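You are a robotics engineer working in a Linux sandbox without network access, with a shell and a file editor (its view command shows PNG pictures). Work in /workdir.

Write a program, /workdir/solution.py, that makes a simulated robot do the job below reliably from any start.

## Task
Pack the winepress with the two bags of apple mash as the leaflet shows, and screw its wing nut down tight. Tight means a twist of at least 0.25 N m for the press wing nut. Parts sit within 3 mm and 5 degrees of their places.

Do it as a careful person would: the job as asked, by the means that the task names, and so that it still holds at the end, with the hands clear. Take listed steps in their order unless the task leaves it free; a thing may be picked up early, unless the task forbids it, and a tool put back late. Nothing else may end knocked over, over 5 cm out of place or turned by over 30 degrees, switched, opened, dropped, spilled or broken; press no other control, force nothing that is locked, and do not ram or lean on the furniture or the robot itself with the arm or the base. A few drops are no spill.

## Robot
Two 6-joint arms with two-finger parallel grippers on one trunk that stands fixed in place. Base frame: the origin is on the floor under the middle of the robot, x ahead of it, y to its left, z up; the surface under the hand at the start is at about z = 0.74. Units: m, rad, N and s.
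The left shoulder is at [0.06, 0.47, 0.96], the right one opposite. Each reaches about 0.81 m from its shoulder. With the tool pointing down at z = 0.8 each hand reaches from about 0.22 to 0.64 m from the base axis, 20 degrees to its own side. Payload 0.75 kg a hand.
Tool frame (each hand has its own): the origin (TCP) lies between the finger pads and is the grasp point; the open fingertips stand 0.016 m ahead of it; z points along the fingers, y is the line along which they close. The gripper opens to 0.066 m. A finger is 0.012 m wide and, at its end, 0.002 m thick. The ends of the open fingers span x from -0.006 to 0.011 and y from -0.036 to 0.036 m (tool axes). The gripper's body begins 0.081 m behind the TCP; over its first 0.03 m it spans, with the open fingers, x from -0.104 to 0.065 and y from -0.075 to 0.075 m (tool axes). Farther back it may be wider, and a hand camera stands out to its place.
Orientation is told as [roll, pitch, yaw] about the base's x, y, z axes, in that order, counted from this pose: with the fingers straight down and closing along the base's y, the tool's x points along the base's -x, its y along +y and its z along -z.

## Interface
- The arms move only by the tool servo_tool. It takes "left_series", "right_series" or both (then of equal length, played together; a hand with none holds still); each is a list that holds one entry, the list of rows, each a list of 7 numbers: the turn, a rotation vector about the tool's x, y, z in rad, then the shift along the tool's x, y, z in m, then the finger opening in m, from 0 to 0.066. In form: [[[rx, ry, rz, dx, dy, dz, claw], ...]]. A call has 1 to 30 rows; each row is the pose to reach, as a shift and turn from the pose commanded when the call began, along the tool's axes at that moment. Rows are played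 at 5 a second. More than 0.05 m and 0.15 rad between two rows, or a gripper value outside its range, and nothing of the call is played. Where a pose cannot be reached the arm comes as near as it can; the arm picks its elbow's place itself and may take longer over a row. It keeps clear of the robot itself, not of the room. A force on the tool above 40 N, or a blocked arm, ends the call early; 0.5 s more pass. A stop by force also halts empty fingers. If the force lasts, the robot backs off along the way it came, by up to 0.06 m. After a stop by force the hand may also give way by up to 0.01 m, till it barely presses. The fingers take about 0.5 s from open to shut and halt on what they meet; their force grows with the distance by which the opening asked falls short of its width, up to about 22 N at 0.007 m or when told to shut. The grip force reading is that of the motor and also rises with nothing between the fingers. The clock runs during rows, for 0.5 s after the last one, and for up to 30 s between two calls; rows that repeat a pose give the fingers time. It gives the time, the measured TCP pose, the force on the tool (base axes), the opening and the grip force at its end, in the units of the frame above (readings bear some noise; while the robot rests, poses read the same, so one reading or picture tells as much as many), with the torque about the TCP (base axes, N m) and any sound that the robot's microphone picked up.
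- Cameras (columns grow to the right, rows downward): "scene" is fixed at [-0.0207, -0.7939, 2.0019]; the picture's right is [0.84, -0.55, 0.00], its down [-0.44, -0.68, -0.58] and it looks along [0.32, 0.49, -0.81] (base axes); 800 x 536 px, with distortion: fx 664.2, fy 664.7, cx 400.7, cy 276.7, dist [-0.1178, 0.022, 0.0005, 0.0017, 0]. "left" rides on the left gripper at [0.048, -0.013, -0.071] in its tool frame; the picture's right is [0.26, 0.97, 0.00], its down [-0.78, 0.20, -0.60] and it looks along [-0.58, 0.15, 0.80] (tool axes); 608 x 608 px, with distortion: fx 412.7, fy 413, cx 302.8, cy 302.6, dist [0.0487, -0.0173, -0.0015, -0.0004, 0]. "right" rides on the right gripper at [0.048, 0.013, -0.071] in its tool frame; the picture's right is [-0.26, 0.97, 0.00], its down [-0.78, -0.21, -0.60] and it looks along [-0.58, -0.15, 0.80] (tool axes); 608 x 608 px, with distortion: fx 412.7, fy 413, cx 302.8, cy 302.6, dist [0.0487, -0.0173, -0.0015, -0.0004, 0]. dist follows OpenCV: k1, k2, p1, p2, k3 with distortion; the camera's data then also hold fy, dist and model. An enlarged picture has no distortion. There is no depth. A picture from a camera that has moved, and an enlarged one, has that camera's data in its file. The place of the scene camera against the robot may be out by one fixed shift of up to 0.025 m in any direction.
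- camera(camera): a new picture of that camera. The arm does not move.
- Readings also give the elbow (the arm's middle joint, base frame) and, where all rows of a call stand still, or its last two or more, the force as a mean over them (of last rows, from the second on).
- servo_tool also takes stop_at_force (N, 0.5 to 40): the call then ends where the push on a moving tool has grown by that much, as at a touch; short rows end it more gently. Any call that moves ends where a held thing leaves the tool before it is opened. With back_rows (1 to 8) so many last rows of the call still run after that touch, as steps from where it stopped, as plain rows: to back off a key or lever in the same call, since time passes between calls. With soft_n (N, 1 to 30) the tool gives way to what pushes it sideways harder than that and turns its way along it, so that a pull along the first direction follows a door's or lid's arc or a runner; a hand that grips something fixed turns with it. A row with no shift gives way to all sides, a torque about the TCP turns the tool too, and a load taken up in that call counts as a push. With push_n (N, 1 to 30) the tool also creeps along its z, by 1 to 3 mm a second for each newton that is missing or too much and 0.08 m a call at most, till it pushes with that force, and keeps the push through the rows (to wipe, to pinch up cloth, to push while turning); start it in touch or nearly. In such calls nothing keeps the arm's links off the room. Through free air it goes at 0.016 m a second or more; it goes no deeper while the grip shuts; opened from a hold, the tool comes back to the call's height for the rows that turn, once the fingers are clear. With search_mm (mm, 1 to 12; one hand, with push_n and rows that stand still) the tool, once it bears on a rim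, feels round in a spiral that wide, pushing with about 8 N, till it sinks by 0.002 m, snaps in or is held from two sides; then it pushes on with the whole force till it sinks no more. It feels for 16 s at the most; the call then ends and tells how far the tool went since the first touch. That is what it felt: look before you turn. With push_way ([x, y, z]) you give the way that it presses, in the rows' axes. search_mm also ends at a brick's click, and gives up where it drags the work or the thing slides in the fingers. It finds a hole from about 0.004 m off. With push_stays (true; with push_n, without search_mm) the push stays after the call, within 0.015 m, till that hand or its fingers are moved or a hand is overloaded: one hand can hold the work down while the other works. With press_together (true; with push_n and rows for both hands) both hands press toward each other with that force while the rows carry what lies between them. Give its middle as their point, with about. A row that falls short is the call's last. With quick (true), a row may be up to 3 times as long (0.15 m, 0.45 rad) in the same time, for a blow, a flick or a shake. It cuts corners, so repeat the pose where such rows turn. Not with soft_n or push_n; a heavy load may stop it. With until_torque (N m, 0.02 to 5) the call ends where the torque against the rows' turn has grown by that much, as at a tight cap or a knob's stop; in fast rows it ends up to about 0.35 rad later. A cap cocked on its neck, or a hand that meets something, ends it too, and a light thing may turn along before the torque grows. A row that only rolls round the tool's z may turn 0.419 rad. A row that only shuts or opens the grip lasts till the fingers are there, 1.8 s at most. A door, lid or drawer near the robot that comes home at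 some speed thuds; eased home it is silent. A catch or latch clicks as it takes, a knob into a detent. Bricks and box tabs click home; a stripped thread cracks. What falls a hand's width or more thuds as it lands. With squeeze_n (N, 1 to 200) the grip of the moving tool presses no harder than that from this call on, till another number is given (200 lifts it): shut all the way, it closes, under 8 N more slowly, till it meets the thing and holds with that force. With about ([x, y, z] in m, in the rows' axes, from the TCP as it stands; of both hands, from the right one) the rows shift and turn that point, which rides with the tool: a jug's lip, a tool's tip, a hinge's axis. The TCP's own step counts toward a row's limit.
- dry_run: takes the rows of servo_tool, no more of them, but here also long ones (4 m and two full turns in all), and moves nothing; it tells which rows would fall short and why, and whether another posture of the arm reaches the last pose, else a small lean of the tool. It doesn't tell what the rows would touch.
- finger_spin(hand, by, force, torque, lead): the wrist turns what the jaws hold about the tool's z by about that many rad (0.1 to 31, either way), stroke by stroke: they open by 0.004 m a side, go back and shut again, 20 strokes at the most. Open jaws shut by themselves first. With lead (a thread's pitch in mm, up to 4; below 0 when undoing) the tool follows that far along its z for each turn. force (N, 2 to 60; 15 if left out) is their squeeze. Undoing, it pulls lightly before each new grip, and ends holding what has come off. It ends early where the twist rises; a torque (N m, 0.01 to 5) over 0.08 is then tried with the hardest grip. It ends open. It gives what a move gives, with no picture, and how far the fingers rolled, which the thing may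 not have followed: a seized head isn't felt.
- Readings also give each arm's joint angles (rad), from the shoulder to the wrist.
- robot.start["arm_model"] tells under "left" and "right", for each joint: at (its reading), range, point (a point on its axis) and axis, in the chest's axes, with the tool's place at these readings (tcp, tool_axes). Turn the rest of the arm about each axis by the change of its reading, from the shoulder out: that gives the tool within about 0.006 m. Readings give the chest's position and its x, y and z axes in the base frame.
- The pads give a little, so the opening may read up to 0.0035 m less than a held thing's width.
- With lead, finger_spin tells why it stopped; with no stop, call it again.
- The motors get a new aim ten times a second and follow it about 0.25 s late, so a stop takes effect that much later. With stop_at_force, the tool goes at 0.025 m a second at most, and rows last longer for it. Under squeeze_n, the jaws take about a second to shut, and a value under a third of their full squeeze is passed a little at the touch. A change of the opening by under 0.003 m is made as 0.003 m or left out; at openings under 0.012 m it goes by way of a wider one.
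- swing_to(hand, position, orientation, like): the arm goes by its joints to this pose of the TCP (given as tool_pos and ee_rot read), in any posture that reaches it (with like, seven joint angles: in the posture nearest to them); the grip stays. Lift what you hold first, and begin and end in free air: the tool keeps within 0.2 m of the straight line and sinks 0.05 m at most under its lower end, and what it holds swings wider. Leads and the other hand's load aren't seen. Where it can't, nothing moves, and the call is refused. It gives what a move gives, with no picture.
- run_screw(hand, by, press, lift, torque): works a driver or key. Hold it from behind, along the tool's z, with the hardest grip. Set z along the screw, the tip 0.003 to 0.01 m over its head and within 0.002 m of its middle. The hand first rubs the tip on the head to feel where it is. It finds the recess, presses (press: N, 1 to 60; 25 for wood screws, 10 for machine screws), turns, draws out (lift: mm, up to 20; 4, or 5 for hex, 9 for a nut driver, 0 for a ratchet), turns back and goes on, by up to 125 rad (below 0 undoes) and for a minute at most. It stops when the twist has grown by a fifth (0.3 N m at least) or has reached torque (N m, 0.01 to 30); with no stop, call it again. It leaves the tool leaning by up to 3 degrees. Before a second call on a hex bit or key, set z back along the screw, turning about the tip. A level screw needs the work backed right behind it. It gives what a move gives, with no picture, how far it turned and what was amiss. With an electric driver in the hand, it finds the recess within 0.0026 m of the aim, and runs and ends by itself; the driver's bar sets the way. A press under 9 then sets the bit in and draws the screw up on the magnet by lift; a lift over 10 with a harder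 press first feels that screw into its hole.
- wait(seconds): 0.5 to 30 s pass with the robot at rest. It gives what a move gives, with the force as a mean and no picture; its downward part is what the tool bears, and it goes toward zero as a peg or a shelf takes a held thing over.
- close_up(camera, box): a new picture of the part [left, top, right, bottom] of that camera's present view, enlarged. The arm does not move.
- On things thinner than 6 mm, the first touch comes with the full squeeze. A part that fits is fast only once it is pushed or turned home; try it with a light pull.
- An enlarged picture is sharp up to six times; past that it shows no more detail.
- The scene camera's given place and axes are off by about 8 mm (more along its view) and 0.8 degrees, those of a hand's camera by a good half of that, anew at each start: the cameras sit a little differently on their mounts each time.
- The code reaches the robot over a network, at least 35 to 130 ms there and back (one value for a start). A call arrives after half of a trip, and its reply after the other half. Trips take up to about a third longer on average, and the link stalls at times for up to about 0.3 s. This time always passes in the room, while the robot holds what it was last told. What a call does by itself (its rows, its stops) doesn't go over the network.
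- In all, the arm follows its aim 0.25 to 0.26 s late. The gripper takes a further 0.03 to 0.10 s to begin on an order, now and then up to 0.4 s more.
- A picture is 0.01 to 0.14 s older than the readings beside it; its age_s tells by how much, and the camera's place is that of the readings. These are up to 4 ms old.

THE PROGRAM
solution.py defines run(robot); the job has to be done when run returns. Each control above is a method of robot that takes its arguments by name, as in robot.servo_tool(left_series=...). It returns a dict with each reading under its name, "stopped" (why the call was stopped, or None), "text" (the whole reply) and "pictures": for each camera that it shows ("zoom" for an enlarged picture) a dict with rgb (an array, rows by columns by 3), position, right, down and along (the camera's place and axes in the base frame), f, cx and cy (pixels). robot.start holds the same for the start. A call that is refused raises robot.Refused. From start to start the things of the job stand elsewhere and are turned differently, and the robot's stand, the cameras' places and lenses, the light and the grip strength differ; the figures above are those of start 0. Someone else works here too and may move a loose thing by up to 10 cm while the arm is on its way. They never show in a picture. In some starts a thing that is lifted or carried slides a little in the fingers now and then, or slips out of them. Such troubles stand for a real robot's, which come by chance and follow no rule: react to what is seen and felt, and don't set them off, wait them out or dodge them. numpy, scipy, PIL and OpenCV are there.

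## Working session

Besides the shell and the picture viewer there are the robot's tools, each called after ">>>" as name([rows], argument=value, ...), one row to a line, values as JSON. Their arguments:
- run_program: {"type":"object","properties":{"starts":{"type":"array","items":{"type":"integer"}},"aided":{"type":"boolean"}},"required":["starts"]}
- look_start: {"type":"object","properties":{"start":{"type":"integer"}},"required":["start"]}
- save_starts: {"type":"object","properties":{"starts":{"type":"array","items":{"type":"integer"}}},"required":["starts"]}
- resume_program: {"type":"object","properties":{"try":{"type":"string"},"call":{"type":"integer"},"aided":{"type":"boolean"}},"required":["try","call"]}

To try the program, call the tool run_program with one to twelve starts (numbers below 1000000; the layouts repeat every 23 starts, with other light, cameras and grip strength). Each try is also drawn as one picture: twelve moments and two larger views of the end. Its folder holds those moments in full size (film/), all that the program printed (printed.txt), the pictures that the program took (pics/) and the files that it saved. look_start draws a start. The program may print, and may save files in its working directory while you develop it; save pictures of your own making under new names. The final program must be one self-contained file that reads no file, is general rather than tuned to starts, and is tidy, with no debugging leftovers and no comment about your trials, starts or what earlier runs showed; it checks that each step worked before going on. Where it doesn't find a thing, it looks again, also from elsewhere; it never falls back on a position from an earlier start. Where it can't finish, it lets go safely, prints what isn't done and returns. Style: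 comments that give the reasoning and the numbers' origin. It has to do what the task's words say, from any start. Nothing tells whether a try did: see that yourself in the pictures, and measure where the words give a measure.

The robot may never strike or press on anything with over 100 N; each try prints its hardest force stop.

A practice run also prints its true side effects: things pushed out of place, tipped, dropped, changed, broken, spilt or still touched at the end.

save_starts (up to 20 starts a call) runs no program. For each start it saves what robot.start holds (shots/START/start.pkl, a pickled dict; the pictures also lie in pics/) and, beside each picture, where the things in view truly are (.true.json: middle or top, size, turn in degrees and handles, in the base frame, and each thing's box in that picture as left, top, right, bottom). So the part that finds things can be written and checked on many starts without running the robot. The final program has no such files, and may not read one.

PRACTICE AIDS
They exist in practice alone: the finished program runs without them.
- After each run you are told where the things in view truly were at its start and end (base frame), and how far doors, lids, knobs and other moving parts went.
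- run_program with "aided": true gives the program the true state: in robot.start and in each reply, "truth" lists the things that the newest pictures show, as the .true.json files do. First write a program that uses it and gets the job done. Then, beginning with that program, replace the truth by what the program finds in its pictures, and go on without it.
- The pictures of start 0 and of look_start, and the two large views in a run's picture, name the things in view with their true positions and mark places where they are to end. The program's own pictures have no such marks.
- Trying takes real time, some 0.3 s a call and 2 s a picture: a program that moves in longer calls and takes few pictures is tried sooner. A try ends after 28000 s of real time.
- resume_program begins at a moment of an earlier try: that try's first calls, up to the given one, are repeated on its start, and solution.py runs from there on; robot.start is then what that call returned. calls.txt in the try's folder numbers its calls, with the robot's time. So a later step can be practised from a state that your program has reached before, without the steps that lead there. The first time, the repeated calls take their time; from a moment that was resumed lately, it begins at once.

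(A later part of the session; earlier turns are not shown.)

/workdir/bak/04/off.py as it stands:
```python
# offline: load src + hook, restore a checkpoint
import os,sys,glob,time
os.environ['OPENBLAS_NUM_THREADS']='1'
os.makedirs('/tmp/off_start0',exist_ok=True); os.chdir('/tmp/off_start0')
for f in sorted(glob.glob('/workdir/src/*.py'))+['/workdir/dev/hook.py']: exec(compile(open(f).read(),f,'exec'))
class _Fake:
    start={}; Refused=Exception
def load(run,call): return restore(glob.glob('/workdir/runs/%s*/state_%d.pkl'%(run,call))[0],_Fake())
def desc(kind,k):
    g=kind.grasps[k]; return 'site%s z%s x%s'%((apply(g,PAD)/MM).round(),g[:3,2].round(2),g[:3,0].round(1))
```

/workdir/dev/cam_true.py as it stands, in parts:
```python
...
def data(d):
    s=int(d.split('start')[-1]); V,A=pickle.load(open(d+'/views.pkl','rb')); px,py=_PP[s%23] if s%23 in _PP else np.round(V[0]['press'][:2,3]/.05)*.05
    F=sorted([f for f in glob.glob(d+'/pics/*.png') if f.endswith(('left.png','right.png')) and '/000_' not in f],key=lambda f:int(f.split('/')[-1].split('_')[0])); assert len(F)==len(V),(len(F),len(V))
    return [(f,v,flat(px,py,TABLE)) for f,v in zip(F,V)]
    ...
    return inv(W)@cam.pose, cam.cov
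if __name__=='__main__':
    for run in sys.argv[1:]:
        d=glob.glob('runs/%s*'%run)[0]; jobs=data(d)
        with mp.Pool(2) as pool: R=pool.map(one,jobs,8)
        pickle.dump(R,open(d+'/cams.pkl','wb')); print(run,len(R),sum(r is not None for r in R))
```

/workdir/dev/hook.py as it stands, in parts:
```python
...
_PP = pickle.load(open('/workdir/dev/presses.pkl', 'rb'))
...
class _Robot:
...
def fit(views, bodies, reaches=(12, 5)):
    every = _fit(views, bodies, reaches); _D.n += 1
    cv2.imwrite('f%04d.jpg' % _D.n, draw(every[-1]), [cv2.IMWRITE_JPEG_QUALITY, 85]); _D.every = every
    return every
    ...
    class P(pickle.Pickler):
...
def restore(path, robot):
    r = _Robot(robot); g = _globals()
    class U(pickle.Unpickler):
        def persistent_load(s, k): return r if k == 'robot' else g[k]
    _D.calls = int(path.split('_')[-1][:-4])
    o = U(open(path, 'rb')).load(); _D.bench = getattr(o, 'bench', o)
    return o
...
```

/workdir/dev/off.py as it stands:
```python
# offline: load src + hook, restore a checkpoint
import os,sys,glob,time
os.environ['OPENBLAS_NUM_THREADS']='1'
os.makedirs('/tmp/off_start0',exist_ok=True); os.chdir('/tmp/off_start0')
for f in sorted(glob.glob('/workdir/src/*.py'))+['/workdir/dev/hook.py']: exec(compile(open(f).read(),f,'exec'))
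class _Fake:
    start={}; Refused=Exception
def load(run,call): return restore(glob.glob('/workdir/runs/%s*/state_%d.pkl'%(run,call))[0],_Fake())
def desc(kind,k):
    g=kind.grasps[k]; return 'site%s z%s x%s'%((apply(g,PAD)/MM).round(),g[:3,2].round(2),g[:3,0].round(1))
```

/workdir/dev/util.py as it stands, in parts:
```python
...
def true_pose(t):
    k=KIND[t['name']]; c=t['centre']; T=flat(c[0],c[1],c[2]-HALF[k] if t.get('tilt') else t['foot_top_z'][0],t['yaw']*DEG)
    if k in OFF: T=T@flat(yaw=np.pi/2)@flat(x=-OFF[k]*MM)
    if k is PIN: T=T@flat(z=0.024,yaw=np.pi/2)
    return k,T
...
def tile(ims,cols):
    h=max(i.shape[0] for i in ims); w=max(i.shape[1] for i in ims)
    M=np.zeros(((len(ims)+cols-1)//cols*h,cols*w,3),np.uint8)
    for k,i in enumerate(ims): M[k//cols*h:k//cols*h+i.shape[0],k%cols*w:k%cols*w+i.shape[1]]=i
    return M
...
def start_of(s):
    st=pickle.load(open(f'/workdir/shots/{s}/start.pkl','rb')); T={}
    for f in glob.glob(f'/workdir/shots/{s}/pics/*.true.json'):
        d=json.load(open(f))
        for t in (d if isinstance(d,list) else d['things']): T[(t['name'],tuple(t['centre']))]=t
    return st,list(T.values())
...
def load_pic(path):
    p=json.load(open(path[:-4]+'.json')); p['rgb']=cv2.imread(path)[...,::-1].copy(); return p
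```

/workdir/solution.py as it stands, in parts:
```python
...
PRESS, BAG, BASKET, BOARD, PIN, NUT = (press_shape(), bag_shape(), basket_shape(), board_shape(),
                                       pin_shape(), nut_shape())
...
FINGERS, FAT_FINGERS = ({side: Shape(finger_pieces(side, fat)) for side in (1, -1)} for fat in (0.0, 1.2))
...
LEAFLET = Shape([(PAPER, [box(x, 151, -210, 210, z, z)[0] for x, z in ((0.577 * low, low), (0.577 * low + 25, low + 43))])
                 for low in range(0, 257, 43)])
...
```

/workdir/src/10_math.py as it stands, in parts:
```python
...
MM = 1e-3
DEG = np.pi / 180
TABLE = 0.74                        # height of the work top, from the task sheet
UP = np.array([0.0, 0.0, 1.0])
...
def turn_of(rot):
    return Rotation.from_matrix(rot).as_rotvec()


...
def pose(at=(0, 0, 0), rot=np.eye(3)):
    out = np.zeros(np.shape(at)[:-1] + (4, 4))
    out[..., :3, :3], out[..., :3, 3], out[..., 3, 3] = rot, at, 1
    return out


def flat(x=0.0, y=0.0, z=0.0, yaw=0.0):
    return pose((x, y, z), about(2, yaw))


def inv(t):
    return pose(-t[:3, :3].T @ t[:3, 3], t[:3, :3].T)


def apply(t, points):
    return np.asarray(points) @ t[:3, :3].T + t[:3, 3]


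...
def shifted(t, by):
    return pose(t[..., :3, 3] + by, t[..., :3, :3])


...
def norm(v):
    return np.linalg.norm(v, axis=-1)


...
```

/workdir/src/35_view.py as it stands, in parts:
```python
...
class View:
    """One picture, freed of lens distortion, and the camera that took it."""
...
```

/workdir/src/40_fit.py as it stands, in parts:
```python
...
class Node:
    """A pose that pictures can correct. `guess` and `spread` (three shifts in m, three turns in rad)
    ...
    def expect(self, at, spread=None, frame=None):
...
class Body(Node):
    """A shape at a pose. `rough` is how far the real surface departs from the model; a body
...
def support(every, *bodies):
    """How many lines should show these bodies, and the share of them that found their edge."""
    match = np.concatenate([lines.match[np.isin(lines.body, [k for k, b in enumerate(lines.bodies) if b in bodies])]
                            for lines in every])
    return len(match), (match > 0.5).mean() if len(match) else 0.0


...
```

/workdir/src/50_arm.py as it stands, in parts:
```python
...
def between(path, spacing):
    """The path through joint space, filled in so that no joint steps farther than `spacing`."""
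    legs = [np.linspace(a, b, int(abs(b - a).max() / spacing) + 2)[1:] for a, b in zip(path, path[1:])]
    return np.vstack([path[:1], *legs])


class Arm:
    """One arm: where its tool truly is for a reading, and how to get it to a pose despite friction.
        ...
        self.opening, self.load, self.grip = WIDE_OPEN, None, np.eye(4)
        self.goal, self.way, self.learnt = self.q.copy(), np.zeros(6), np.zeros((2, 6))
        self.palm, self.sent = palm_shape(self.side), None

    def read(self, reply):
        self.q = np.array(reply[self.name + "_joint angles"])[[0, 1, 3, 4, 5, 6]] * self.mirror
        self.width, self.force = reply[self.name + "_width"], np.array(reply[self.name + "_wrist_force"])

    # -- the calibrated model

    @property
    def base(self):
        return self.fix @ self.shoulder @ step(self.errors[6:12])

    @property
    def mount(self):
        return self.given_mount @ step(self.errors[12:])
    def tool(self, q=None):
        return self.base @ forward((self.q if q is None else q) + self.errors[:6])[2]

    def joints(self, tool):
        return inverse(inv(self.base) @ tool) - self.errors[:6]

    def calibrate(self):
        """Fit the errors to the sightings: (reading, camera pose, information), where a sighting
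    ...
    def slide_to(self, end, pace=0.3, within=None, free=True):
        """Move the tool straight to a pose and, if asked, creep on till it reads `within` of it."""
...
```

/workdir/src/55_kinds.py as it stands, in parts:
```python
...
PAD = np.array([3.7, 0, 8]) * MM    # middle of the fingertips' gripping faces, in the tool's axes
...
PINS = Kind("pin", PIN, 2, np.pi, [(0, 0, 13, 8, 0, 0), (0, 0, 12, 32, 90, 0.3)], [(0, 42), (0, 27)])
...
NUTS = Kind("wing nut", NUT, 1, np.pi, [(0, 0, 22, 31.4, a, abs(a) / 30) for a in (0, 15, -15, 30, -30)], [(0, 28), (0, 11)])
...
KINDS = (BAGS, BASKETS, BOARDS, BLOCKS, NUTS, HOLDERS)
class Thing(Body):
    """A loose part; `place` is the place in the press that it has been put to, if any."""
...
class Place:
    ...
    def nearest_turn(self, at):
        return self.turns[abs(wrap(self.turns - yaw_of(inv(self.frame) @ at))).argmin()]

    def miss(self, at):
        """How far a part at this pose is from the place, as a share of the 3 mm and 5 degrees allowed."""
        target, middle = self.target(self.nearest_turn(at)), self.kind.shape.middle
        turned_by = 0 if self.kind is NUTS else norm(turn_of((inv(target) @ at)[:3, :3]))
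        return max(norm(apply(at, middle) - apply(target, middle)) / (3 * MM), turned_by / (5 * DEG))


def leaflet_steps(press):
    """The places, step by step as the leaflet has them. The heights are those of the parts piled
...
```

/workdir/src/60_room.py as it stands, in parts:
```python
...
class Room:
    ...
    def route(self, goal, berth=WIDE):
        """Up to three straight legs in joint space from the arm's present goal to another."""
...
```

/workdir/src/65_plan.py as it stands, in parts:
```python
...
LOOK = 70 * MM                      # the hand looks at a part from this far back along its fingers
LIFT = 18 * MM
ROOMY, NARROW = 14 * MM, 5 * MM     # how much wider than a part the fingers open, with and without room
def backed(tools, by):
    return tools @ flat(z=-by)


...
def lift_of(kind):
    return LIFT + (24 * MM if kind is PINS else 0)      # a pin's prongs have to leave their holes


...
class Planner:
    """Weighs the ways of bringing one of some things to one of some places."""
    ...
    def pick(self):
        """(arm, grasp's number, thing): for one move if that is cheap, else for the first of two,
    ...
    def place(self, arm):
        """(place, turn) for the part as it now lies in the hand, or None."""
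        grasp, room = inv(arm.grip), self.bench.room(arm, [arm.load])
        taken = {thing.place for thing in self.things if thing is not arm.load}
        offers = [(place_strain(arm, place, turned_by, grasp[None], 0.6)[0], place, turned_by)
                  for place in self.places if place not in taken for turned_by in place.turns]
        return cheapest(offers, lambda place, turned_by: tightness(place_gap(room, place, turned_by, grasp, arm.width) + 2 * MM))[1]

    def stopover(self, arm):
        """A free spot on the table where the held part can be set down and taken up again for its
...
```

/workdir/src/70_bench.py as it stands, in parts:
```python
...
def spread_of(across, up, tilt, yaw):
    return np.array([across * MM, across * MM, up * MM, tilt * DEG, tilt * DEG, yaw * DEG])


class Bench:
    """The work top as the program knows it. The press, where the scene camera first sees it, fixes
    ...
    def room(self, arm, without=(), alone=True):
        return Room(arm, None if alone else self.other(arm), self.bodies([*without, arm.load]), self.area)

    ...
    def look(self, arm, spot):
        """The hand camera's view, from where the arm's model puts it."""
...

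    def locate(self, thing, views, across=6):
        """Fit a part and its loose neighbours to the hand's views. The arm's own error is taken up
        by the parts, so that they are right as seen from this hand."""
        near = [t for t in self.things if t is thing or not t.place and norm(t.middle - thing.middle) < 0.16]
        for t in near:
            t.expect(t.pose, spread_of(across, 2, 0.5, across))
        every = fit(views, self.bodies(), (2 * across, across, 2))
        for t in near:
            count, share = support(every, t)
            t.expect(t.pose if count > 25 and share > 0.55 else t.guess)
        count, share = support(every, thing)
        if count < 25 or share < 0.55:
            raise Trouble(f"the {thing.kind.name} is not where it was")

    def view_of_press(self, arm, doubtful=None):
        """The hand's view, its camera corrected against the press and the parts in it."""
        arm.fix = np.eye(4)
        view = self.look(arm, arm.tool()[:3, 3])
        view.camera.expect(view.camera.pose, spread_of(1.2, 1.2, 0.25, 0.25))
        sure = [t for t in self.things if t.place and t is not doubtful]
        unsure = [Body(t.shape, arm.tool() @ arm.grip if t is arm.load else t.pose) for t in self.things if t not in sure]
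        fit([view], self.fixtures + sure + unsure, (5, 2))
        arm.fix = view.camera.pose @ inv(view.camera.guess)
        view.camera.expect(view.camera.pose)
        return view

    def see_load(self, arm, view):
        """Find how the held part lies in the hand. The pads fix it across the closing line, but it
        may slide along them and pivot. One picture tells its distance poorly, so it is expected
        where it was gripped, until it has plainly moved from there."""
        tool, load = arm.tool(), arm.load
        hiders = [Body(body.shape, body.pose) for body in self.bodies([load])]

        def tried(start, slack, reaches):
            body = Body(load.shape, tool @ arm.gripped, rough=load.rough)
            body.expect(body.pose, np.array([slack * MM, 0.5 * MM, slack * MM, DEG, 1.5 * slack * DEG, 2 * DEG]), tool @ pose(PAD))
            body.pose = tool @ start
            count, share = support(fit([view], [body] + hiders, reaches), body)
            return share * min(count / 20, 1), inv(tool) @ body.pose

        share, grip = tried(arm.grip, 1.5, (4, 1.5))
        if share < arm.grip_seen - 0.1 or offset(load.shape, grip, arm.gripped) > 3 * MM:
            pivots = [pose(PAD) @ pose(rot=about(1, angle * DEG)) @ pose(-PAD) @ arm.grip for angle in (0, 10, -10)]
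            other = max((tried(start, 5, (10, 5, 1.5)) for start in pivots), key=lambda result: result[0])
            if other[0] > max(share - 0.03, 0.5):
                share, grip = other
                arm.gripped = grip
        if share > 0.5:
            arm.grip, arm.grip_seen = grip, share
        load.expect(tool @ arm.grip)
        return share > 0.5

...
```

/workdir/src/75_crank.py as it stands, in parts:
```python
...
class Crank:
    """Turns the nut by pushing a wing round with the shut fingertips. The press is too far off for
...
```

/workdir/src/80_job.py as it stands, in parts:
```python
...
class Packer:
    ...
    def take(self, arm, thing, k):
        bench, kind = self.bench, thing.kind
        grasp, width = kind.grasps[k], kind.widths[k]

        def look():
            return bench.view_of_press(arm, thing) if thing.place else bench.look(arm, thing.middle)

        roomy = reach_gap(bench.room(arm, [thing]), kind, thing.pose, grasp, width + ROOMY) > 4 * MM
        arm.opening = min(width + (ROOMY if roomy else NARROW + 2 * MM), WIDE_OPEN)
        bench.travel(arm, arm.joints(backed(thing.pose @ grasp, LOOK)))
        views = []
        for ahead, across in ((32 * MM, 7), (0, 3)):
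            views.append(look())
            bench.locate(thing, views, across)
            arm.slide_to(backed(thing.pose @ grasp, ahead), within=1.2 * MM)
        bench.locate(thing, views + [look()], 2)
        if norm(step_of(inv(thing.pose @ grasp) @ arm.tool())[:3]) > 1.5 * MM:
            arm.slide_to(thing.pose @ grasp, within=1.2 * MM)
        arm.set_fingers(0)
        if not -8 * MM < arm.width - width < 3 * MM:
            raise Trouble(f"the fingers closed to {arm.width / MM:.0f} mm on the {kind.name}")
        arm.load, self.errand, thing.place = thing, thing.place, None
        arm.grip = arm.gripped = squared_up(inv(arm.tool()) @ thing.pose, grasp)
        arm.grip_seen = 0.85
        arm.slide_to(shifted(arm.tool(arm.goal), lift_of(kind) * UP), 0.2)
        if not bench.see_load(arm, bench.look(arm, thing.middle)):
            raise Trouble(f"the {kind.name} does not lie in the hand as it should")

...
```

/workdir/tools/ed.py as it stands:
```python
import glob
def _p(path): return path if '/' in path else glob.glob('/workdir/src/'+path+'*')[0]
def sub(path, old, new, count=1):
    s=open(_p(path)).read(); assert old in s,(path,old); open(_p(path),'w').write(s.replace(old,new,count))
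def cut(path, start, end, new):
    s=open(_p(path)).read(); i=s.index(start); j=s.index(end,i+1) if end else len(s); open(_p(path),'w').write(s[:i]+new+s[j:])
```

```bash
cd /workdir && cat > /tmp/ce2.py <<'EOF'
exec(open('/workdir/dev/cam_true.py').read().split("if __name__")[0])
Arm.calibrate=Arm.calibrate.__closure__[1].cell_contents if callable(Arm.calibrate.__closure__[1].cell_contents) and Arm.calibrate.__closure__[1].cell_contents.__name__=='calibrate' else Arm.calibrate.__closure__[0].cell_contents
for run in sys.argv[1:]:
    d=glob.glob('runs/%s*'%run)[0]; jobs=data(d); R=pickle.load(open(d+'/cams.pkl','rb'))
    st=sorted(glob.glob(d+'/state_*.pkl'),key=lambda f:int(f.split('_')[-1][:-4]))[0]; P=restore(st,_Fake()); b=P.bench; c0=int(st.split('_')[-1][:-4])
    print(run)
    for arm in b.arms:
        mine=[(j,r) for j,r in zip(jobs,R) if j[1]['arm']==arm.name]
        test=[(j[1],r) for j,r in mine if j[1]['call']>c0 and r is not None]
        def report(tag):
            out=''
            for near in (1,0):
                E=[]
                for v,r in test:
                    tip=apply(inv(v['mount']),PAD)
                    if (norm(apply(v['tool'],PAD)[:2]-v['press'][:2,3])<.11)==near:
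                        C=arm.tool(v['q'])@arm.mount; E.append(np.r_[(apply(C,tip)-apply(r[0],tip))/MM,norm(turn_of((inv(r[0])@C)[:3,:3]))/DEG])
                if E: E=np.array(E); out+=' | near=%d mean %s sd %s ang %.2f'%(near,E[:,:3].mean(0).round(1),E[:,:3].std(0).round(1),E[:,3].mean())
            print('  ',arm.name,tag,out)
        report('old  ')
        S=[s for s in arm.sightings if s[0] is None]
        for (f,v,_),r in mine:
            old=[s for s in arm.sightings if s[0] is not None and abs(s[0]-v['q']).max()<1e-9]
            if v['call']<c0 and old:
                view=View(load_pic(f),Node(old[0][1],spread_of(10,10,2,2))); view.riders=[Body(FAT_FINGERS[s],inv(v['mount'])@flat(y=s*v['width']/2)) for s in (1,-1)]
                view.gain=view.focal*MM/.3; view.blockers=[Body(t.shape,t.pose) for t in b.things]
                fit([view],b.fixtures,(5,2)); S.append((v['q'],view.camera.pose,view.camera.information))
        arm.sightings=S; res=arm.calibrate(); report('new7 ')
        arm.sightings=S+[(v['q'],r[0],np.linalg.inv(r[1])) for v,r in test[::3]]; arm.calibrate(); report('all  ')
EOF
python3 /tmp/ce2.py 019_start{0,1,3,6,5}
```

```text
019_start0
   left old    | near=1 mean [1.  0.5 2. ] sd [0.4 0.3 0.5] ang 0.20 | near=0 mean [-1.  -0.1  1.6] sd [0.7 1.  0.5] ang 0.31
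   left new7   | near=1 mean [0.5 0.1 0.5] sd [0.4 0.2 0.5] ang 0.08 | near=0 mean [-0.4 -0.6  0.1] sd [0.5 0.8 0.4] ang 0.23
   left all    | near=1 mean [0.1 0.1 0.4] sd [0.4 0.2 0.5] ang 0.09 | near=0 mean [-0.2 -0.2  0.1] sd [0.5 0.6 0.4] ang 0.22
   right old    | near=1 mean [0.1 0.4 1.4] sd [0.8 0.8 0.6] ang 0.35 | near=0 mean [ 0.  -0.7  0.9] sd [0.6 0.7 0.9] ang 0.41
   right new7   | near=1 mean [0.1 0.  0.3] sd [0.5 0.5 0.5] ang 0.24 | near=0 mean [ 0.4 -0.2 -0.3] sd [0.5 0.7 0.8] ang 0.38
   right all    | near=1 mean [-0.   0.   0.1] sd [0.5 0.5 0.5] ang 0.23 | near=0 mean [ 0.2 -0.1 -0.4] sd [0.4 0.6 0.8] ang 0.36
019_start1
   left old    | near=1 mean [ 0.2 -0.   2.5] sd [0.5 0.8 0.6] ang 0.29 | near=0 mean [ 1.  -0.5  2.6] sd [1.4 1.3 1.4] ang 0.44
   left new7   | near=1 mean [ 0.5 -0.4  1.3] sd [0.5 0.8 0.5] ang 0.24 | near=0 mean [ 0.6 -0.8  1.2] sd [0.9 0.8 0.8] ang 0.34
   left all    | near=1 mean [0.  0.1 0.1] sd [0.4 0.5 0.4] ang 0.18 | near=0 mean [-0.1 -0.1 -0.1] sd [0.6 0.6 0.7] ang 0.32
   right old    | near=1 mean [-0.4 -0.9  1.2] sd [0.7 0.6 0.5] ang 0.39 | near=0 mean [-1.  -0.5  0.4] sd [0.7 0.7 1.1] ang 0.42
   right new7   | near=1 mean [-0.1 -0.   0.4] sd [0.7 0.5 0.5] ang 0.28 | near=0 mean [-0.4 -0.  -0.1] sd [0.7 0.7 0.9] ang 0.39
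   right all    | near=1 mean [0.  0.1 0.1] sd [0.6 0.5 0.5] ang 0.24 | near=0 mean [-0.1  0.1 -0.3] sd [0.6 0.5 0.9] ang 0.36
019_start3
   left old    | near=0 mean [-0.4 -0.6  3. ] sd [1.2 1.3 1. ] ang 0.51
   left new7   | near=0 mean [ 0.1 -1.1  1.9] sd [1.3 1.1 1.2] ang 0.61
   left all    | near=0 mean [-0.7  0.1  0.1] sd [1.  0.8 0.7] ang 0.48
   right old    | near=1 mean [-0.2  0.1  1.9] sd [0.5 0.5 0.5] ang 0.24 | near=0 mean [-0.1 -0.6  1.6] sd [0.8 0.6 0.6] ang 0.32
   right new7   | near=1 mean [0.1 0.1 0.5] sd [0.4 0.5 0.4] ang 0.16 | near=0 mean [ 0.   0.1 -0.1] sd [0.5 0.5 0.6] ang 0.33
   right all    | near=1 mean [-0.  -0.1  0.2] sd [0.4 0.4 0.4] ang 0.15 | near=0 mean [-0.2 -0.1 -0.4] sd [0.4 0.4 0.6] ang 0.31
019_start6
   left old    | near=0 mean [ 0.4 -0.4 -0.6] sd [1.  1.1 1.6] ang 0.42
   left new7   | near=0 mean [ 0.4 -1.1 -0.8] sd [1.  1.1 1.5] ang 0.40
   left all    | near=0 mean [-0.2 -0.4 -0.7] sd [1.  1.  1.6] ang 0.39
   right old    | near=1 mean [-1.4 -0.2  0.6] sd [0.8 0.8 0.6] ang 0.37 | near=0 mean [ 0.  -1.6  0.2] sd [1.9 0.7 1.2] ang 0.46
   right new7   | near=1 mean [-0.3 -0.   0.1] sd [0.5 0.6 0.6] ang 0.25 | near=0 mean [-0.  -0.3 -0.1] sd [0.8 0.6 0.5] ang 0.31
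   right all    | near=1 mean [-0.   0.1  0.1] sd [0.4 0.5 0.5] ang 0.20 | near=0 mean [ 0.  -0.1 -0.2] sd [0.5 0.5 0.5] ang 0.32
019_start5
   left old    | near=1 mean [-0.5  0.4  1. ] sd [0.6 0.5 0.5] ang 0.26 | near=0 mean [-0.   0.1  1. ] sd [0.7 0.4 0.6] ang 0.36
   left new7   | near=1 mean [0.  0.2 0.2] sd [0.5 0.5 0.5] ang 0.22 | near=0 mean [-0.1 -0.1  0.2] sd [0.6 0.4 0.4] ang 0.28
   left all    | near=1 mean [-0.1  0.1 -0.1] sd [0.3 0.4 0.5] ang 0.20 | near=0 mean [-0.2  0.1 -0.2] sd [0.4 0.4 0.5] ang 0.26
   right old    | near=1 mean [-0.3 -0.8  1. ] sd [0.8 0.9 0.8] ang 0.34 | near=0 mean [-0.3 -0.2  0.5] sd [1.  1.1 0.7] ang 0.28
   right new7   | near=1 mean [ 0.1 -0.1  0.3] sd [0.7 0.8 0.7] ang 0.31 | near=0 mean [0.3 0.3 0.1] sd [0.9 0.9 0.6] ang 0.32
   right all    | near=1 mean [0.  0.  0.1] sd [0.5 0.6 0.5] ang 0.29 | near=0 mean [-0.  -0.1 -0.1] sd [0.5 0.5 0.5] ang 0.29
```

```bash
cd /workdir && grep -n -B6 -A3 -iE "STOPPED|slip|lost|left the" runs/019_start4/log.txt | cut -c1-220 | head -40; grep -l -iE "STOPPED" runs/*/log.txt; grep -h "STOPPED" runs/*/log.txt | cut -c1-200 | sed 's/^\[[0-9 ]*\]//' | sort | uniq -c
```

```text
53-[120 215] PICK bag left [0.29 0.2  0.77] site [ 30. -16.  56.] lean 44 
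54-[125 232]   locate f84 bag 65 0.98 err (0.7 -2.2 1.6 | -0.3 t0.2)
55-[127 234]   locate f85 bag 136 0.99 err (0.8 -2.2 1.9 | -0.4 t0.4)
56-[129 236]   locate f86 bag 217 0.99 err (0.8 -1.7 1.8 | -0.4 t0.8)
57-[132 239]   load f87 True 0.95 slid <0.1 -0.0 0.1 | -0.0 -0.9 0.8> err (0.4 -2.5 2.1 | 0.5 t1.3) f81 511 0.81 fix [ 0.1  0.9 -0.6] 0.27 w 42.6 F [ 1.2 -0.1 -3.7]
58-[133 242] SOUND heard: thud
59:[133 242] STOPPED servo_tool stopped in row 9 (left hand): the held thing left the tool; the commanded pose is now the measured one
60:[133 242] TROUBLE f87 the left arm was stopped: stopped in row 9 (left hand): the held thing left the tool; the commanded pose is now the measured one
61-[143 254] survey f121 press [ 0.45 -0.15] -0.1 area [ 0.23  0.97 -0.83  0.51] cpu 24
62-[143 254]     bag [ 0.48 -0.16  0.84] (0.5 0.2 0.0 | -0.1 t0.0)
63-[143 254]     board [0.57 0.24 0.75] (-0.5 3.8 0.0 | 0.4 t0.0)
runs/013_start2/log.txt
runs/017_start2/log.txt
runs/018_start2/log.txt
runs/019_start0/log.txt
runs/019_start3/log.txt
runs/019_start4/log.txt
runs/019_start5/log.txt
      1  STOPPED servo_tool stopped in row 14 (right hand): the held thing left the tool; the commanded pose is now the measured one
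      1  STOPPED servo_tool stopped in row 4 (right hand): the held thing left the tool; the commanded pose is now the measured one
      1  STOPPED servo_tool stopped in row 5 (right hand): the arm was blocked (hand on something outside); the commanded pose is now the measured one
      2  STOPPED servo_tool stopped in row 5 (right hand): the arm was blocked; the commanded pose is now the measured one
      1  STOPPED servo_tool stopped in row 6 (right hand): the force on the tool passed its limit at 48 N (the readings are from after the stop); the commanded pose is now the measured one
      1  STOPPED servo_tool stopped in row 7 (left hand): the held thing left the tool; the commanded pose is now the measured one
      1  STOPPED servo_tool stopped in row 8 (right hand): the held thing left the tool; the commanded pose is now the measured one
      1  STOPPED servo_tool stopped in row 9 (left hand): the held thing left the tool; the commanded pose is now the measured one
```

```bash
cd /workdir && python3 -c "
import pickle,numpy as np
P=pickle.load(open('dev/presses.pkl','rb')); print({k:tuple(np.round(v,2).tolist()) for k,v in P.items()})"; grep -n -A22 "PICK wing nut" runs/019_start5/log.txt | grep -v "^[0-9]*-\[[0-9 ]*\]     " | cut -c1-230 | head -60
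```

```text
{0: (0.5, -0.1), 1: (0.45, -0.05), 2: (0.45, -0.1), 3: (0.5, -0.1), 4: (0.45, -0.15), 5: (0.5, -0.0), 6: (0.55, -0.1), 7: (0.45, -0.15), 8: (0.5, -0.15), 9: (0.55, -0.1), 10: (0.45, -0.1), 11: (0.45, -0.15), 12: (0.5, -0.1), 13: (0.5, -0.1), 14: (0.45, -0.05), 15: (0.45, -0.1), 16: (0.5, -0.0), 17: (0.5, -0.1), 18: (0.45, -0.05), 19: (0.5, -0.1)}
250:[736 960] PICK wing nut right [ 0.71 -0.33  0.76] site [ 0.  0. 22.] lean 44 
251-[739 968]   locate f360 wing nut 220 0.90 err (-3.5 3.6 1.9 | -0.8 t0.2)
252-[745 974]   locate f361 wing nut 489 0.88 err (-3.4 3.1 1.5 | -1.0 t0.3)
253-[751 980]   locate f362 wing nut 778 0.82 err (-3.2 3.1 1.1 | -0.6 t0.2)
254-[754 983]   load f366 True 0.74 slid <-0.1 0.4 0.3 | -0.1 -2.5 0.7> err (-3.6 2.1 0.6 | 3.5 t2.1) f357 662 0.74 fix [-1.6  1.6 -1.2] 0.14 w 31.2 F [10.1  0.8 -8. ]
255-[755 985] STOPPED servo_tool stopped in row 5 (right hand): the arm was blocked; the commanded pose is now the measured one
256-[755 985] TROUBLE f366 the right arm was stopped: stopped in row 5 (right hand): the arm was blocked; the commanded pose is now the measured one
257-[759 988]   load f370 True 0.75 slid <1.1 -0.0 0.5 | -3.2 -6.2 0.9> err (-2.4 2.2 2.3 | 1.0 t1.5)  w 30.9 F [ 6.3  0.2 -6.6]
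258-[760 992] STOPPED servo_tool stopped in row 5 (right hand): the arm was blocked; the commanded pose is now the measured one
259-[760 992] TROUBLE f370 the right arm was stopped: stopped in row 5 (right hand): the arm was blocked; the commanded pose is now the measured one
260-[764 995]   load f374 True 0.83 slid <1.4 -0.2 0.9 | -5.7 -8.8 0.5> err (-2.8 2.3 1.6 | -1.0 t4.1)  w 30.7 F [ 4.6  0.2 -5.8]
261-[767 1003]   load f375 True 0.80 slid <1.3 -0.1 1.1 | -6.2 -9.4 0.5> err (-2.4 3.2 2.7 | -1.6 t0.8)  w 30.7 F [ 0.6 -0.2 -2. ]
262-[773 1011]   locate f376 wing nut 221 0.89 err (-4.2 2.1 5.0 | -0.5 t0.3)
263-[779 1016] survey f387 press [ 0.47 -0.01] 0.6 area [ 0.25  1.   -0.69  0.66] cpu 64
--
279:[780 1016] PICK wing nut right [ 0.5  -0.15  0.76] site [ 0.  0. 22.] lean 44 
280-[782 1024]   locate f388 wing nut 205 0.90 err (-6.8 0.2 3.7 | -0.0 t0.5)
281-[786 1028]   locate f389 wing nut 458 0.93 err (-6.6 0.2 3.3 | -0.2 t0.5)
282-[790 1032]   locate f390 wing nut 755 0.91 err (-5.9 0.2 2.8 | -0.2 t0.6)
283-[793 1035]   load f391 True 0.83 slid <0.7 0.7 -0.5 | -0.3 0.0 0.1> err (-4.5 0.4 2.3 | 0.5 t1.1)  w 30.2 F [ 4.   1.3 -6.3]
284-[797 1045]   load f393 True 0.83 slid <0.7 0.7 -0.6 | -0.2 0.1 -0.1> err (-4.2 1.7 3.2 | -0.3 t0.6) f392 81 0.93 fix [-0.8  1.6  0.5] 0.32 w 30.2 F [-0.1 -1.2 -1.9]
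285-[803 1050]   load f395 True 0.83 slid <0.8 0.7 -0.6 | -0.2 0.1 -0.1> err (-4.7 1.7 3.0 | -0.1 t0.4) f394 90 0.91 fix [-0.7  1.2  0. ] 0.29 w 30.2 F [-1.9 -1.7 -4.1]
286-[806 1052]   load f397 True 0.83 slid <0.8 0.7 -0.6 | -0.2 0.1 -0.1> err (-4.5 1.4 2.9 | -0.4 t0.2) f396 89 0.96 fix [-0.3  1.3 -0.2] 0.29 w 30.2 F [ 4.7  4.8 -2.5]
287-[806 1052]  guided <0.1 -0.5 -0.1 | 0.2 -0.1 -0.4> true <4.6 -2.0 -3.0 | 0.0>tilt1
288-[812 1058]   load f399 True 0.83 slid <0.8 0.7 -0.7 | -0.1 0.3 -0.1> err (-3.9 1.9 2.9 | 0.2 t0.4) f398 115 0.90 fix [-0.3  1.  -0. ] 0.24 w 30.2 F [-5.5 -6.8  3.3]
289-[818 1063]   load f404 True 0.84 slid <0.3 0.5 -1.3 | 0.7 5.5 -0.4> err (-3.2 1.3 1.6 | -0.2 t5.5) f400 110 0.89 fix [-0.2  1.2  0.9] 0.25 w 30.2 F [-3.4 -3.2 -1.4]
290-[824 1069]   load f406 True 0.74 slid <0.2 0.5 -1.3 | 0.5 6.9 -0.0> err (-4.2 1.2 1.7 | 0.2 t1.2) f405 119 0.81 fix [-0.5  0.6  0.9] 0.20 w 30.2 F [-2.1 -2.3  8.4]
291-[824 1069]  guided <-0.1 0.1 0.7 | 0.1 1.2 0.2> true <4.1 -1.1 -1.0 | 0.0>tilt2
292-[826 1071]   load f408 True 0.87 slid <0.1 0.6 -1.5 | 0.9 7.8 -0.5> err (-3.9 0.7 1.6 | 0.2 t0.4) f407 123 0.85 fix [-0.4  0.2  0.1] 0.19 w 30.2 F [-0.1  0.5  0.6]
293-[829 1076]   load f413 True 0.91 slid <-0.7 0.5 -0.9 | 0.3 11.7 -0.0> err (-3.4 1.3 1.6 | 0.2 t3.8) f409 142 0.86 fix [-1.1  0.7  0.5] 0.27 w 30.2 F [-15.1 -15.8  10.5]
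294-[832 1084]   load f418 True 0.88 slid <-1.4 0.5 -0.4 | 0.3 14.1 0.0> err (-4.0 1.3 1.9 | -0.1 t2.4) f414 144 0.82 fix [-1.4  0.4  0.1] 0.30 w 30.2 F [-16.7 -18.5  10.3]
295-[835 1091]   load f420 True 0.91 slid <-3.8 0.5 0.7 | 0.3 14.8 -0.1> err (-4.2 1.3 1.2 | -0.1 t0.5) f419 140 0.81 fix [-1.1  0.3  0.8] 0.27 w 30.2 F [-15.6 -14.5   5. ]
296-[845 1110] PUT f424 wing nut True 479 0.88 <-3.2 0.3 0.3 | 0.0 -0.0 1.0> TRUE <0.0 0.0 -0.0 | 1.0> real 622
297-[845 1110] checkpoint 845
298:[846 1110] PICK wing nut left [ 0.47 -0.01  0.97] site [ 0.  0. 22.] lean 44 
299-[849 1119]   locate f426 wing nut 199 0.91 err (-6.5 0.1 3.8 | -0.0 t0.5)
300-[852 1122]   locate f428 wing nut 450 0.93 err (-6.5 -0.0 3.6 | 0.1 t0.8)
301-[858 1128]   locate f430 wing nut 735 0.91 err (-5.5 -0.1 2.7 | 0.1 t0.7)
302-[866 1136]   load f431 True 0.86 slid <0.5 -0.6 -0.2 | 0.2 -1.4 -0.5> err (-5.6 -0.1 3.4 | 0.5 t1.2) f429 69 0.94 fix [-0.5  0.3  0.1] 0.23 w 30.2 F [  7.9  -8.3 -20.3]
303-[867 1136]   load f433 True 0.90 slid <0.6 -0.6 -0.3 | 0.2 -1.7 -0.3> err (-5.3 -0.1 2.6 | 0.9 t0.9) f432 76 0.97 fix [-0.3  0.3 -0.7] 0.32 w 30.2 F [  7.9  -8.3 -20.3]
304-[873 1144]   load f438 True 0.90 slid <0.7 -0.6 -0.7 | -0.2 -3.0 0.3> err (-4.6 -0.5 2.2 | 0.8 t1.0) f434 79 0.92 fix [-0.1  0.8  0.3] 0.18 w 30.2 F [-12.1   9.2 -23.7]
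305-[879 1149]   load f440 True 0.84 slid <-0.4 -0.8 -1.6 | -0.3 -3.3 -0.2> err (-4.9 -0.6 2.7 | 0.7 t1.8) f439 81 0.89 fix [-0.   1.   0.4] 0.19 w 30.3 F [-12.7   8.9 -20.5]
306-[879 1149]  guided <-4.9 -0.5 -15.3 | 0.2 1.7 -0.3> true <0.0 0.0 -18.0 | -1.0>
307-[885 1155]   load f445 True 0.90 slid <-1.0 -0.6 -2.7 | -0.3 -3.8 -0.0> err (-4.8 -0.5 2.6 | 0.5 t0.9) f441 77 0.94 fix [ 0.2  1.3 -0.3] 0.21 w 30.3 F [-13.9   7.8 -19.9]
308-[891 1160]   load f447 True 0.87 slid <-1.8 -0.6 -3.3 | -0.4 -4.1 0.0> err (-4.7 -0.4 2.7 | 0.6 t1.1) f446 78 0.96 fix [0.  0.8 0.4] 0.18 w 30.2 F [-15.1   9.  -16.4]
309-[897 1165]   load f449 True 0.90 slid <-1.8 -0.7 -3.4 | -0.6 -4.3 0.2> err (-4.7 -0.5 2.6 | 0.2 t0.9) f448 77 0.92 fix [-0.2  1.6  0.3] 0.26 w 30.2 F [-23.5  18.9 -12.2]
310-[897 1165]  guided <-4.7 -0.5 -8.4 | 0.0 0.9 0.2> true <0.0 0.0 -11.0 | 0.0>
311-[899 1167]   load f454 True 0.89 slid <-4.7 -0.7 -4.2 | -0.8 -3.2 0.2> err (-4.5 -0.3 2.6 | 0.2 t1.0) f450 68 0.90 fix [-0.5  0.7  0.5] 0.21 w 30.3 F [-15.7  12.2  -4. ]
312-[908 1182] PUT f458 wing nut True 350 0.81 <0.3 -1.1 0.1 | 0.0 -0.1 1.3> TRUE <-0.0 0.0 -1.0 | 1.0> real 663
313-[908 1182] checkpoint 908
314-[908 1182] TROUBLE f458 no hand reaches all round the wing nut
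315-[914 1186] survey f468 press [ 0.47 -0.01] 0.6 area [ 0.25  1.   -0.69  0.66] cpu 73
```

```bash
cd /workdir && sed -n '750,764p' runs/019_start5/calls.txt | cut -c1-260; python3 - <<'EOF'
exec(open('/workdir/dev/off.py').read()); os.chdir('/workdir')
V,_=pickle.load(open('runs/019_start5/views.pkl','rb'))
F=sorted([f for f in glob.glob('runs/019_start5/pics/*.png') if f.endswith(('left.png','right.png')) and '/000_' not in f],key=lambda f:int(f.split('/')[-1].split('_')[0]))
ims=[]
for f,v in zip(F,V):
    if 750<v['call']<768: print(v['call'],v['q'].round(3),v['tool'][:3,3].round(4),v['tool'][:3,2]); ims.append(cv2.imread(f))
cv2.imwrite('v/m.png',cv2.resize(tile(ims[:4],4),None,fx=.7,fy=.7))
EOF
```

```text
750 979.8 s servo_tool
751 979.8 s camera
752 981.4 s servo_tool
753 983.0 s servo_tool
754 983.0 s camera
755 984.9 s servo_tool
756 985.7 s swing_to
757 986.8 s servo_tool
758 988.4 s servo_tool
759 988.5 s camera
760 991.7 s servo_tool
761 992.5 s swing_to
762 993.6 s servo_tool
763 995.2 s servo_tool
764 995.3 s camera
751 [ 0.07  1.1   0.91  0.82  0.67 -1.24] [ 0.7  -0.34  0.77] [ 0.49  0.48 -0.73]
754 [ 0.06  1.09  0.92  0.8   0.68 -1.23] [ 0.7  -0.34  0.77] [ 0.48  0.48 -0.74]
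759 [ 0.08  1.06  0.92  0.62  0.73 -1.04] [ 0.69 -0.34  0.78] [ 0.43  0.42 -0.8 ]
764 [ 0.07  0.97  1.06  0.61  0.79 -1.05] [ 0.65 -0.35  0.78] [ 0.34  0.42 -0.84]
767 [ 0.46  0.74  1.49  0.78  0.64 -1.41] [ 0.49 -0.15  0.79] [ 0.14  0.53 -0.84]
```

View /workdir/v/m.png

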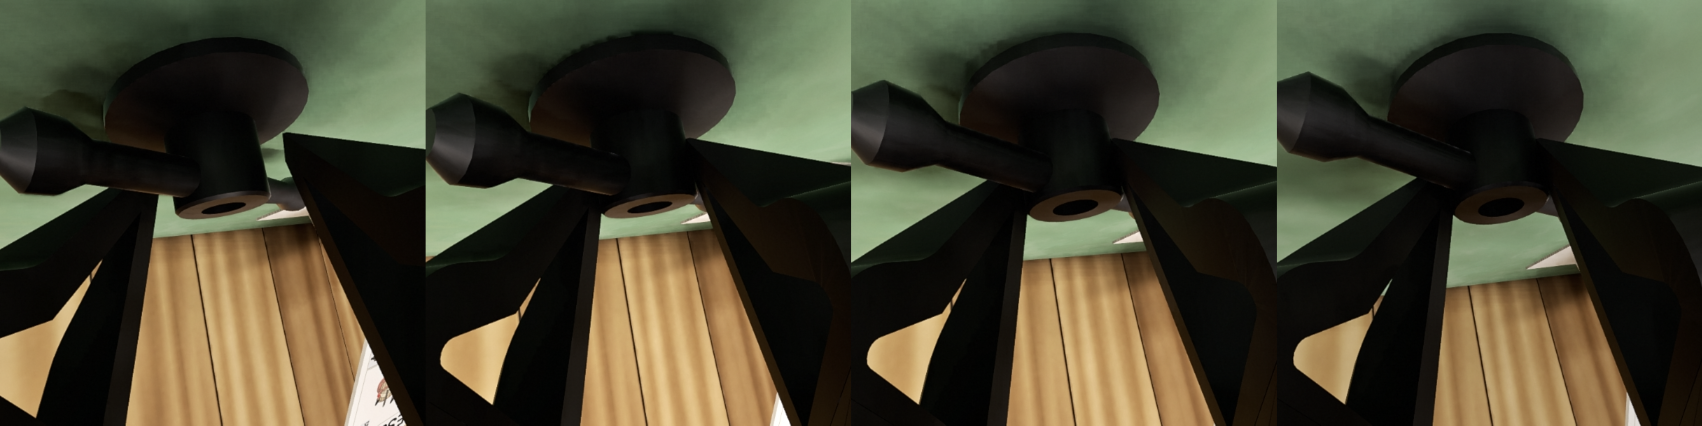

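```bash
cd /workdir && python3 - <<'EOF'
import sys; sys.path.insert(0,'/workdir/tools')
from ed import *
# perception: parts in the press may have been pushed
cut('70','    def view_of_press','    def see_load','''    def view_of_press(self, arm, doubtful=None):
        """The hand's view, its camera corrected against the press. The arm's model is good to about
        0.6 mm at the fingertips. The parts in the press may have been nudged, so they are fitted too."""
        arm.fix = np.eye(4)
        view = self.look(arm, arm.tool()[:3, 3])
        view.camera.expect(view.camera.pose, spread_of(0.7, 0.7, 0.25, 0.25), pose(apply(arm.tool(), PAD)))
        seated = [t for t in self.things if t.place and t.resting and t is not doubtful]
        for t in seated:
            t.expect(t.pose, spread_of(1.2, 0.05, 0.05, 1))
        others = [Body(t.shape, arm.tool() @ arm.grip if t is arm.load else t.pose) for t in self.things if t not in seated]
        every = fit([view], self.fixtures + seated + others, (5, 2))
        for t in seated:
            count, share = support(every, t)
            t.expect(t.pose if count > 60 and share > 0.7 else t.guess)
        arm.fix = view.camera.pose @ inv(view.camera.guess)
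        view.camera.expect(view.camera.pose)
        return view

''')
sub('70','t.expect(t.pose, spread_of(across, 2, 0.5, across))','t.expect(t.pose, spread_of(across, 1.3, 0.5, across))')
sub('55','''        """How far a part at this pose is from the place, as a share of the 3 mm and 5 degrees allowed."""
        target, middle = self.target(self.nearest_turn(at)), self.kind.shape.middle
        turned_by = 0 if self.kind is NUTS else norm(turn_of((inv(target) @ at)[:3, :3]))
        return max(norm(apply(at, middle) - apply(target, middle)) / (3 * MM), turned_by / (5 * DEG))''',
'''        """How far a part at this pose is from the place, as a share of the 3 mm and 5 degrees allowed.
        The nut needs no such check: the spindle centres it."""
        target, middle = self.target(self.nearest_turn(at)), self.kind.shape.middle
        turned_by = norm(turn_of((inv(target) @ at)[:3, :3]))
        return (self.kind is not NUTS) * max(norm(apply(at, middle) - apply(target, middle)) / (3 * MM), turned_by / (5 * DEG))''')
sub('80','arm.slide_to(shifted(arm.tool(arm.goal), lift_of(kind) * UP), 0.2)','arm.slide_to(shifted(arm.tool(arm.goal), lift_of(kind) * UP), 0.2, within=6 * MM)')
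EOF
cat > dev/plan_dry.py <<'EOF'
exec(open('/workdir/dev/off.py').read()); os.chdir('/workdir'); note=lambda *a:None
import multiprocessing as mp
class R: pass
KK={k.shape:k for k in KINDS+(PINS,)}
LEAF={2:(711,-18,-7),3:(737,-153,5),4:(698,-110,-3),5:(723,65,5),6:(805,-77,1),7:(692,-151,-4),8:(733,-127,-3),9:(759,-36,8),10:(722,-88,8),11:(699,-46,5),13:(747,-84,0),14:(704,-162,-10),15:(723,-85,10),16:(771,32,-7),17:(765,-86,8),18:(680,-50,-5)}
def bench_of(s):
    st,T=start_of(s); r=R(); r.start=st; r.Refused=Exception; b=Bench(r); px,py=_PP[s]
    for a in b.arms: a.q=a.goal=a.parked
    b.area=np.array([px-.225,px+.525,py-.675,py+.675]); b.press=Body(PRESS,flat(px,py,TABLE)); L=LEAF.get(s,(px*1e3+260,py*1e3,0)); b.fixtures=[b.press,Body(LEAFLET,flat(L[0]*MM,L[1]*MM,TABLE,L[2]*DEG))]
    b.things=[Thing(KK[k],P) for k,P in (true_pose(t) for t in T if t['name'] in KIND)]
    return b
def dry(s):
    b=bench_of(s); out=[]; t0=time.time(); tilts=[]
    try:
      for places in leaflet_steps(b.press.pose):
        kind=places[0].kind
        for it in range(8):
            op=[p for p in places if not any(t.place is p for t in b.things)]
            if not op: break
            pl=Planner(b,[t for t in b.things if t.kind is kind and not t.place],op); arm,k,thing=pl.pick(); home=arm.goal
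            arm.opening=kind.widths[k]+ROOMY; n1=len(b.room(arm).route(arm.joints(backed(thing.pose@kind.grasps[k],LOOK))))
            arm.load=thing; arm.grip=inv(kind.grasps[k]); arm.width=kind.widths[k]; arm.goal=arm.joints(shifted(thing.pose,lift_of(kind)*UP)@kind.grasps[k])
            o=pl.place(arm)
            if o: entry=o[0].target(o[1],*kind.way[0]); P=o[0].target(o[1]); thing.place=o[0]
            else: P=pl.stopover(arm); entry=shifted(P,LIFT*UP)
            legs=b.room(arm,[thing]).route(arm.joints(entry@kind.grasps[k])); T=arm.tool(between([arm.goal,*legs],.03))@arm.grip
            tilt=np.arccos(T[:,2,2].min().clip(-1,1))/DEG; tilts.append((tilt,(T[:,2,3].max()-max(T[0,2,3],T[-1,2,3]))/MM))
            g=kind.grasps[k]; out.append('%s %s%.0f%s%s'%(kind.name[:3],arm.name[0],np.arccos(-g[2,2])/DEG,'R' if abs(g[2,1])>.01 else '','' if o else ' FERRY'))
            thing.pose=P; arm.load=None; arm.goal=home
      c=Crank(b,thing); out.append('crank %s%.0f'%(c.arm.name[0],np.arccos(-c.rot[2,2])/DEG))
    except Trouble as e: out.append('!!! %s'%e)
    return '%d %.0fs '%(s,time.time()-t0)+'; '.join(out),tilts
if __name__=='__main__':
    with mp.Pool(2) as pool: Rs=pool.map(dry,list(map(int,sys.argv[1:])) or range(20),1)
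    for line,_ in Rs: print(line)
    print('tilt, extra height percentiles 50 75 90 100',np.percentile(np.array(sum((t for _,t in Rs),[])),(50,75,90,100),axis=0).round().T)
EOF
time python3 dev/plan_dry.py 0 1 2 3 4 5
```

```text
0 14s bag r28; bag l0 FERRY; bag r28; bas r28; bas l0 FERRY; bas r36; pin r10; pin r36; boa l44; boa l0 FERRY; boa r28; blo r28; blo r28; blo r20; blo r20; win r20; crank r28
1 9s bag r28; bag l36; bas r28; bas l20 FERRY; bas r36; pin r10; pin r36; boa l28; boa l44; blo r28; blo r28; blo r20; blo r20; win r20; crank r28
2 10s bag r20; bag l36; bas r28; bas r44; pin r0; pin r28; boa l44; boa l0 FERRY; boa r28; blo r28; blo r28; blo r10; blo r20; win r20; crank r20
3 13s bag r28; bag l36 FERRY; bag r20; bas r28; bas l28 FERRY; bas r28; pin r10; pin r36; boa r28; boa l0 FERRY; boa r28; blo r28; blo r28; blo r20; blo r20; win r20; crank r28
4 11s bag r20; bag l44; bas r28; bas r28; pin r0; pin r10; boa l52; boa l20 FERRY; boa r28; blo r28; blo r28; blo r10; blo r20; win r10; crank r12
5 7s bag l28; bag l36; bas l28; bas r36; pin r20; pin l28; boa l28; boa l44; blo r28; blo r52; blo r28; blo r52; win r44; !!! no hand reaches all round the wing nut
tilt, extra height percentiles 50 75 90 100 [[ 10.  22.  41.  71.]
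 [ 79. 118. 240. 304.]]
real	0m34.918s
user	1m3.769s
sys	0m0.631s
```

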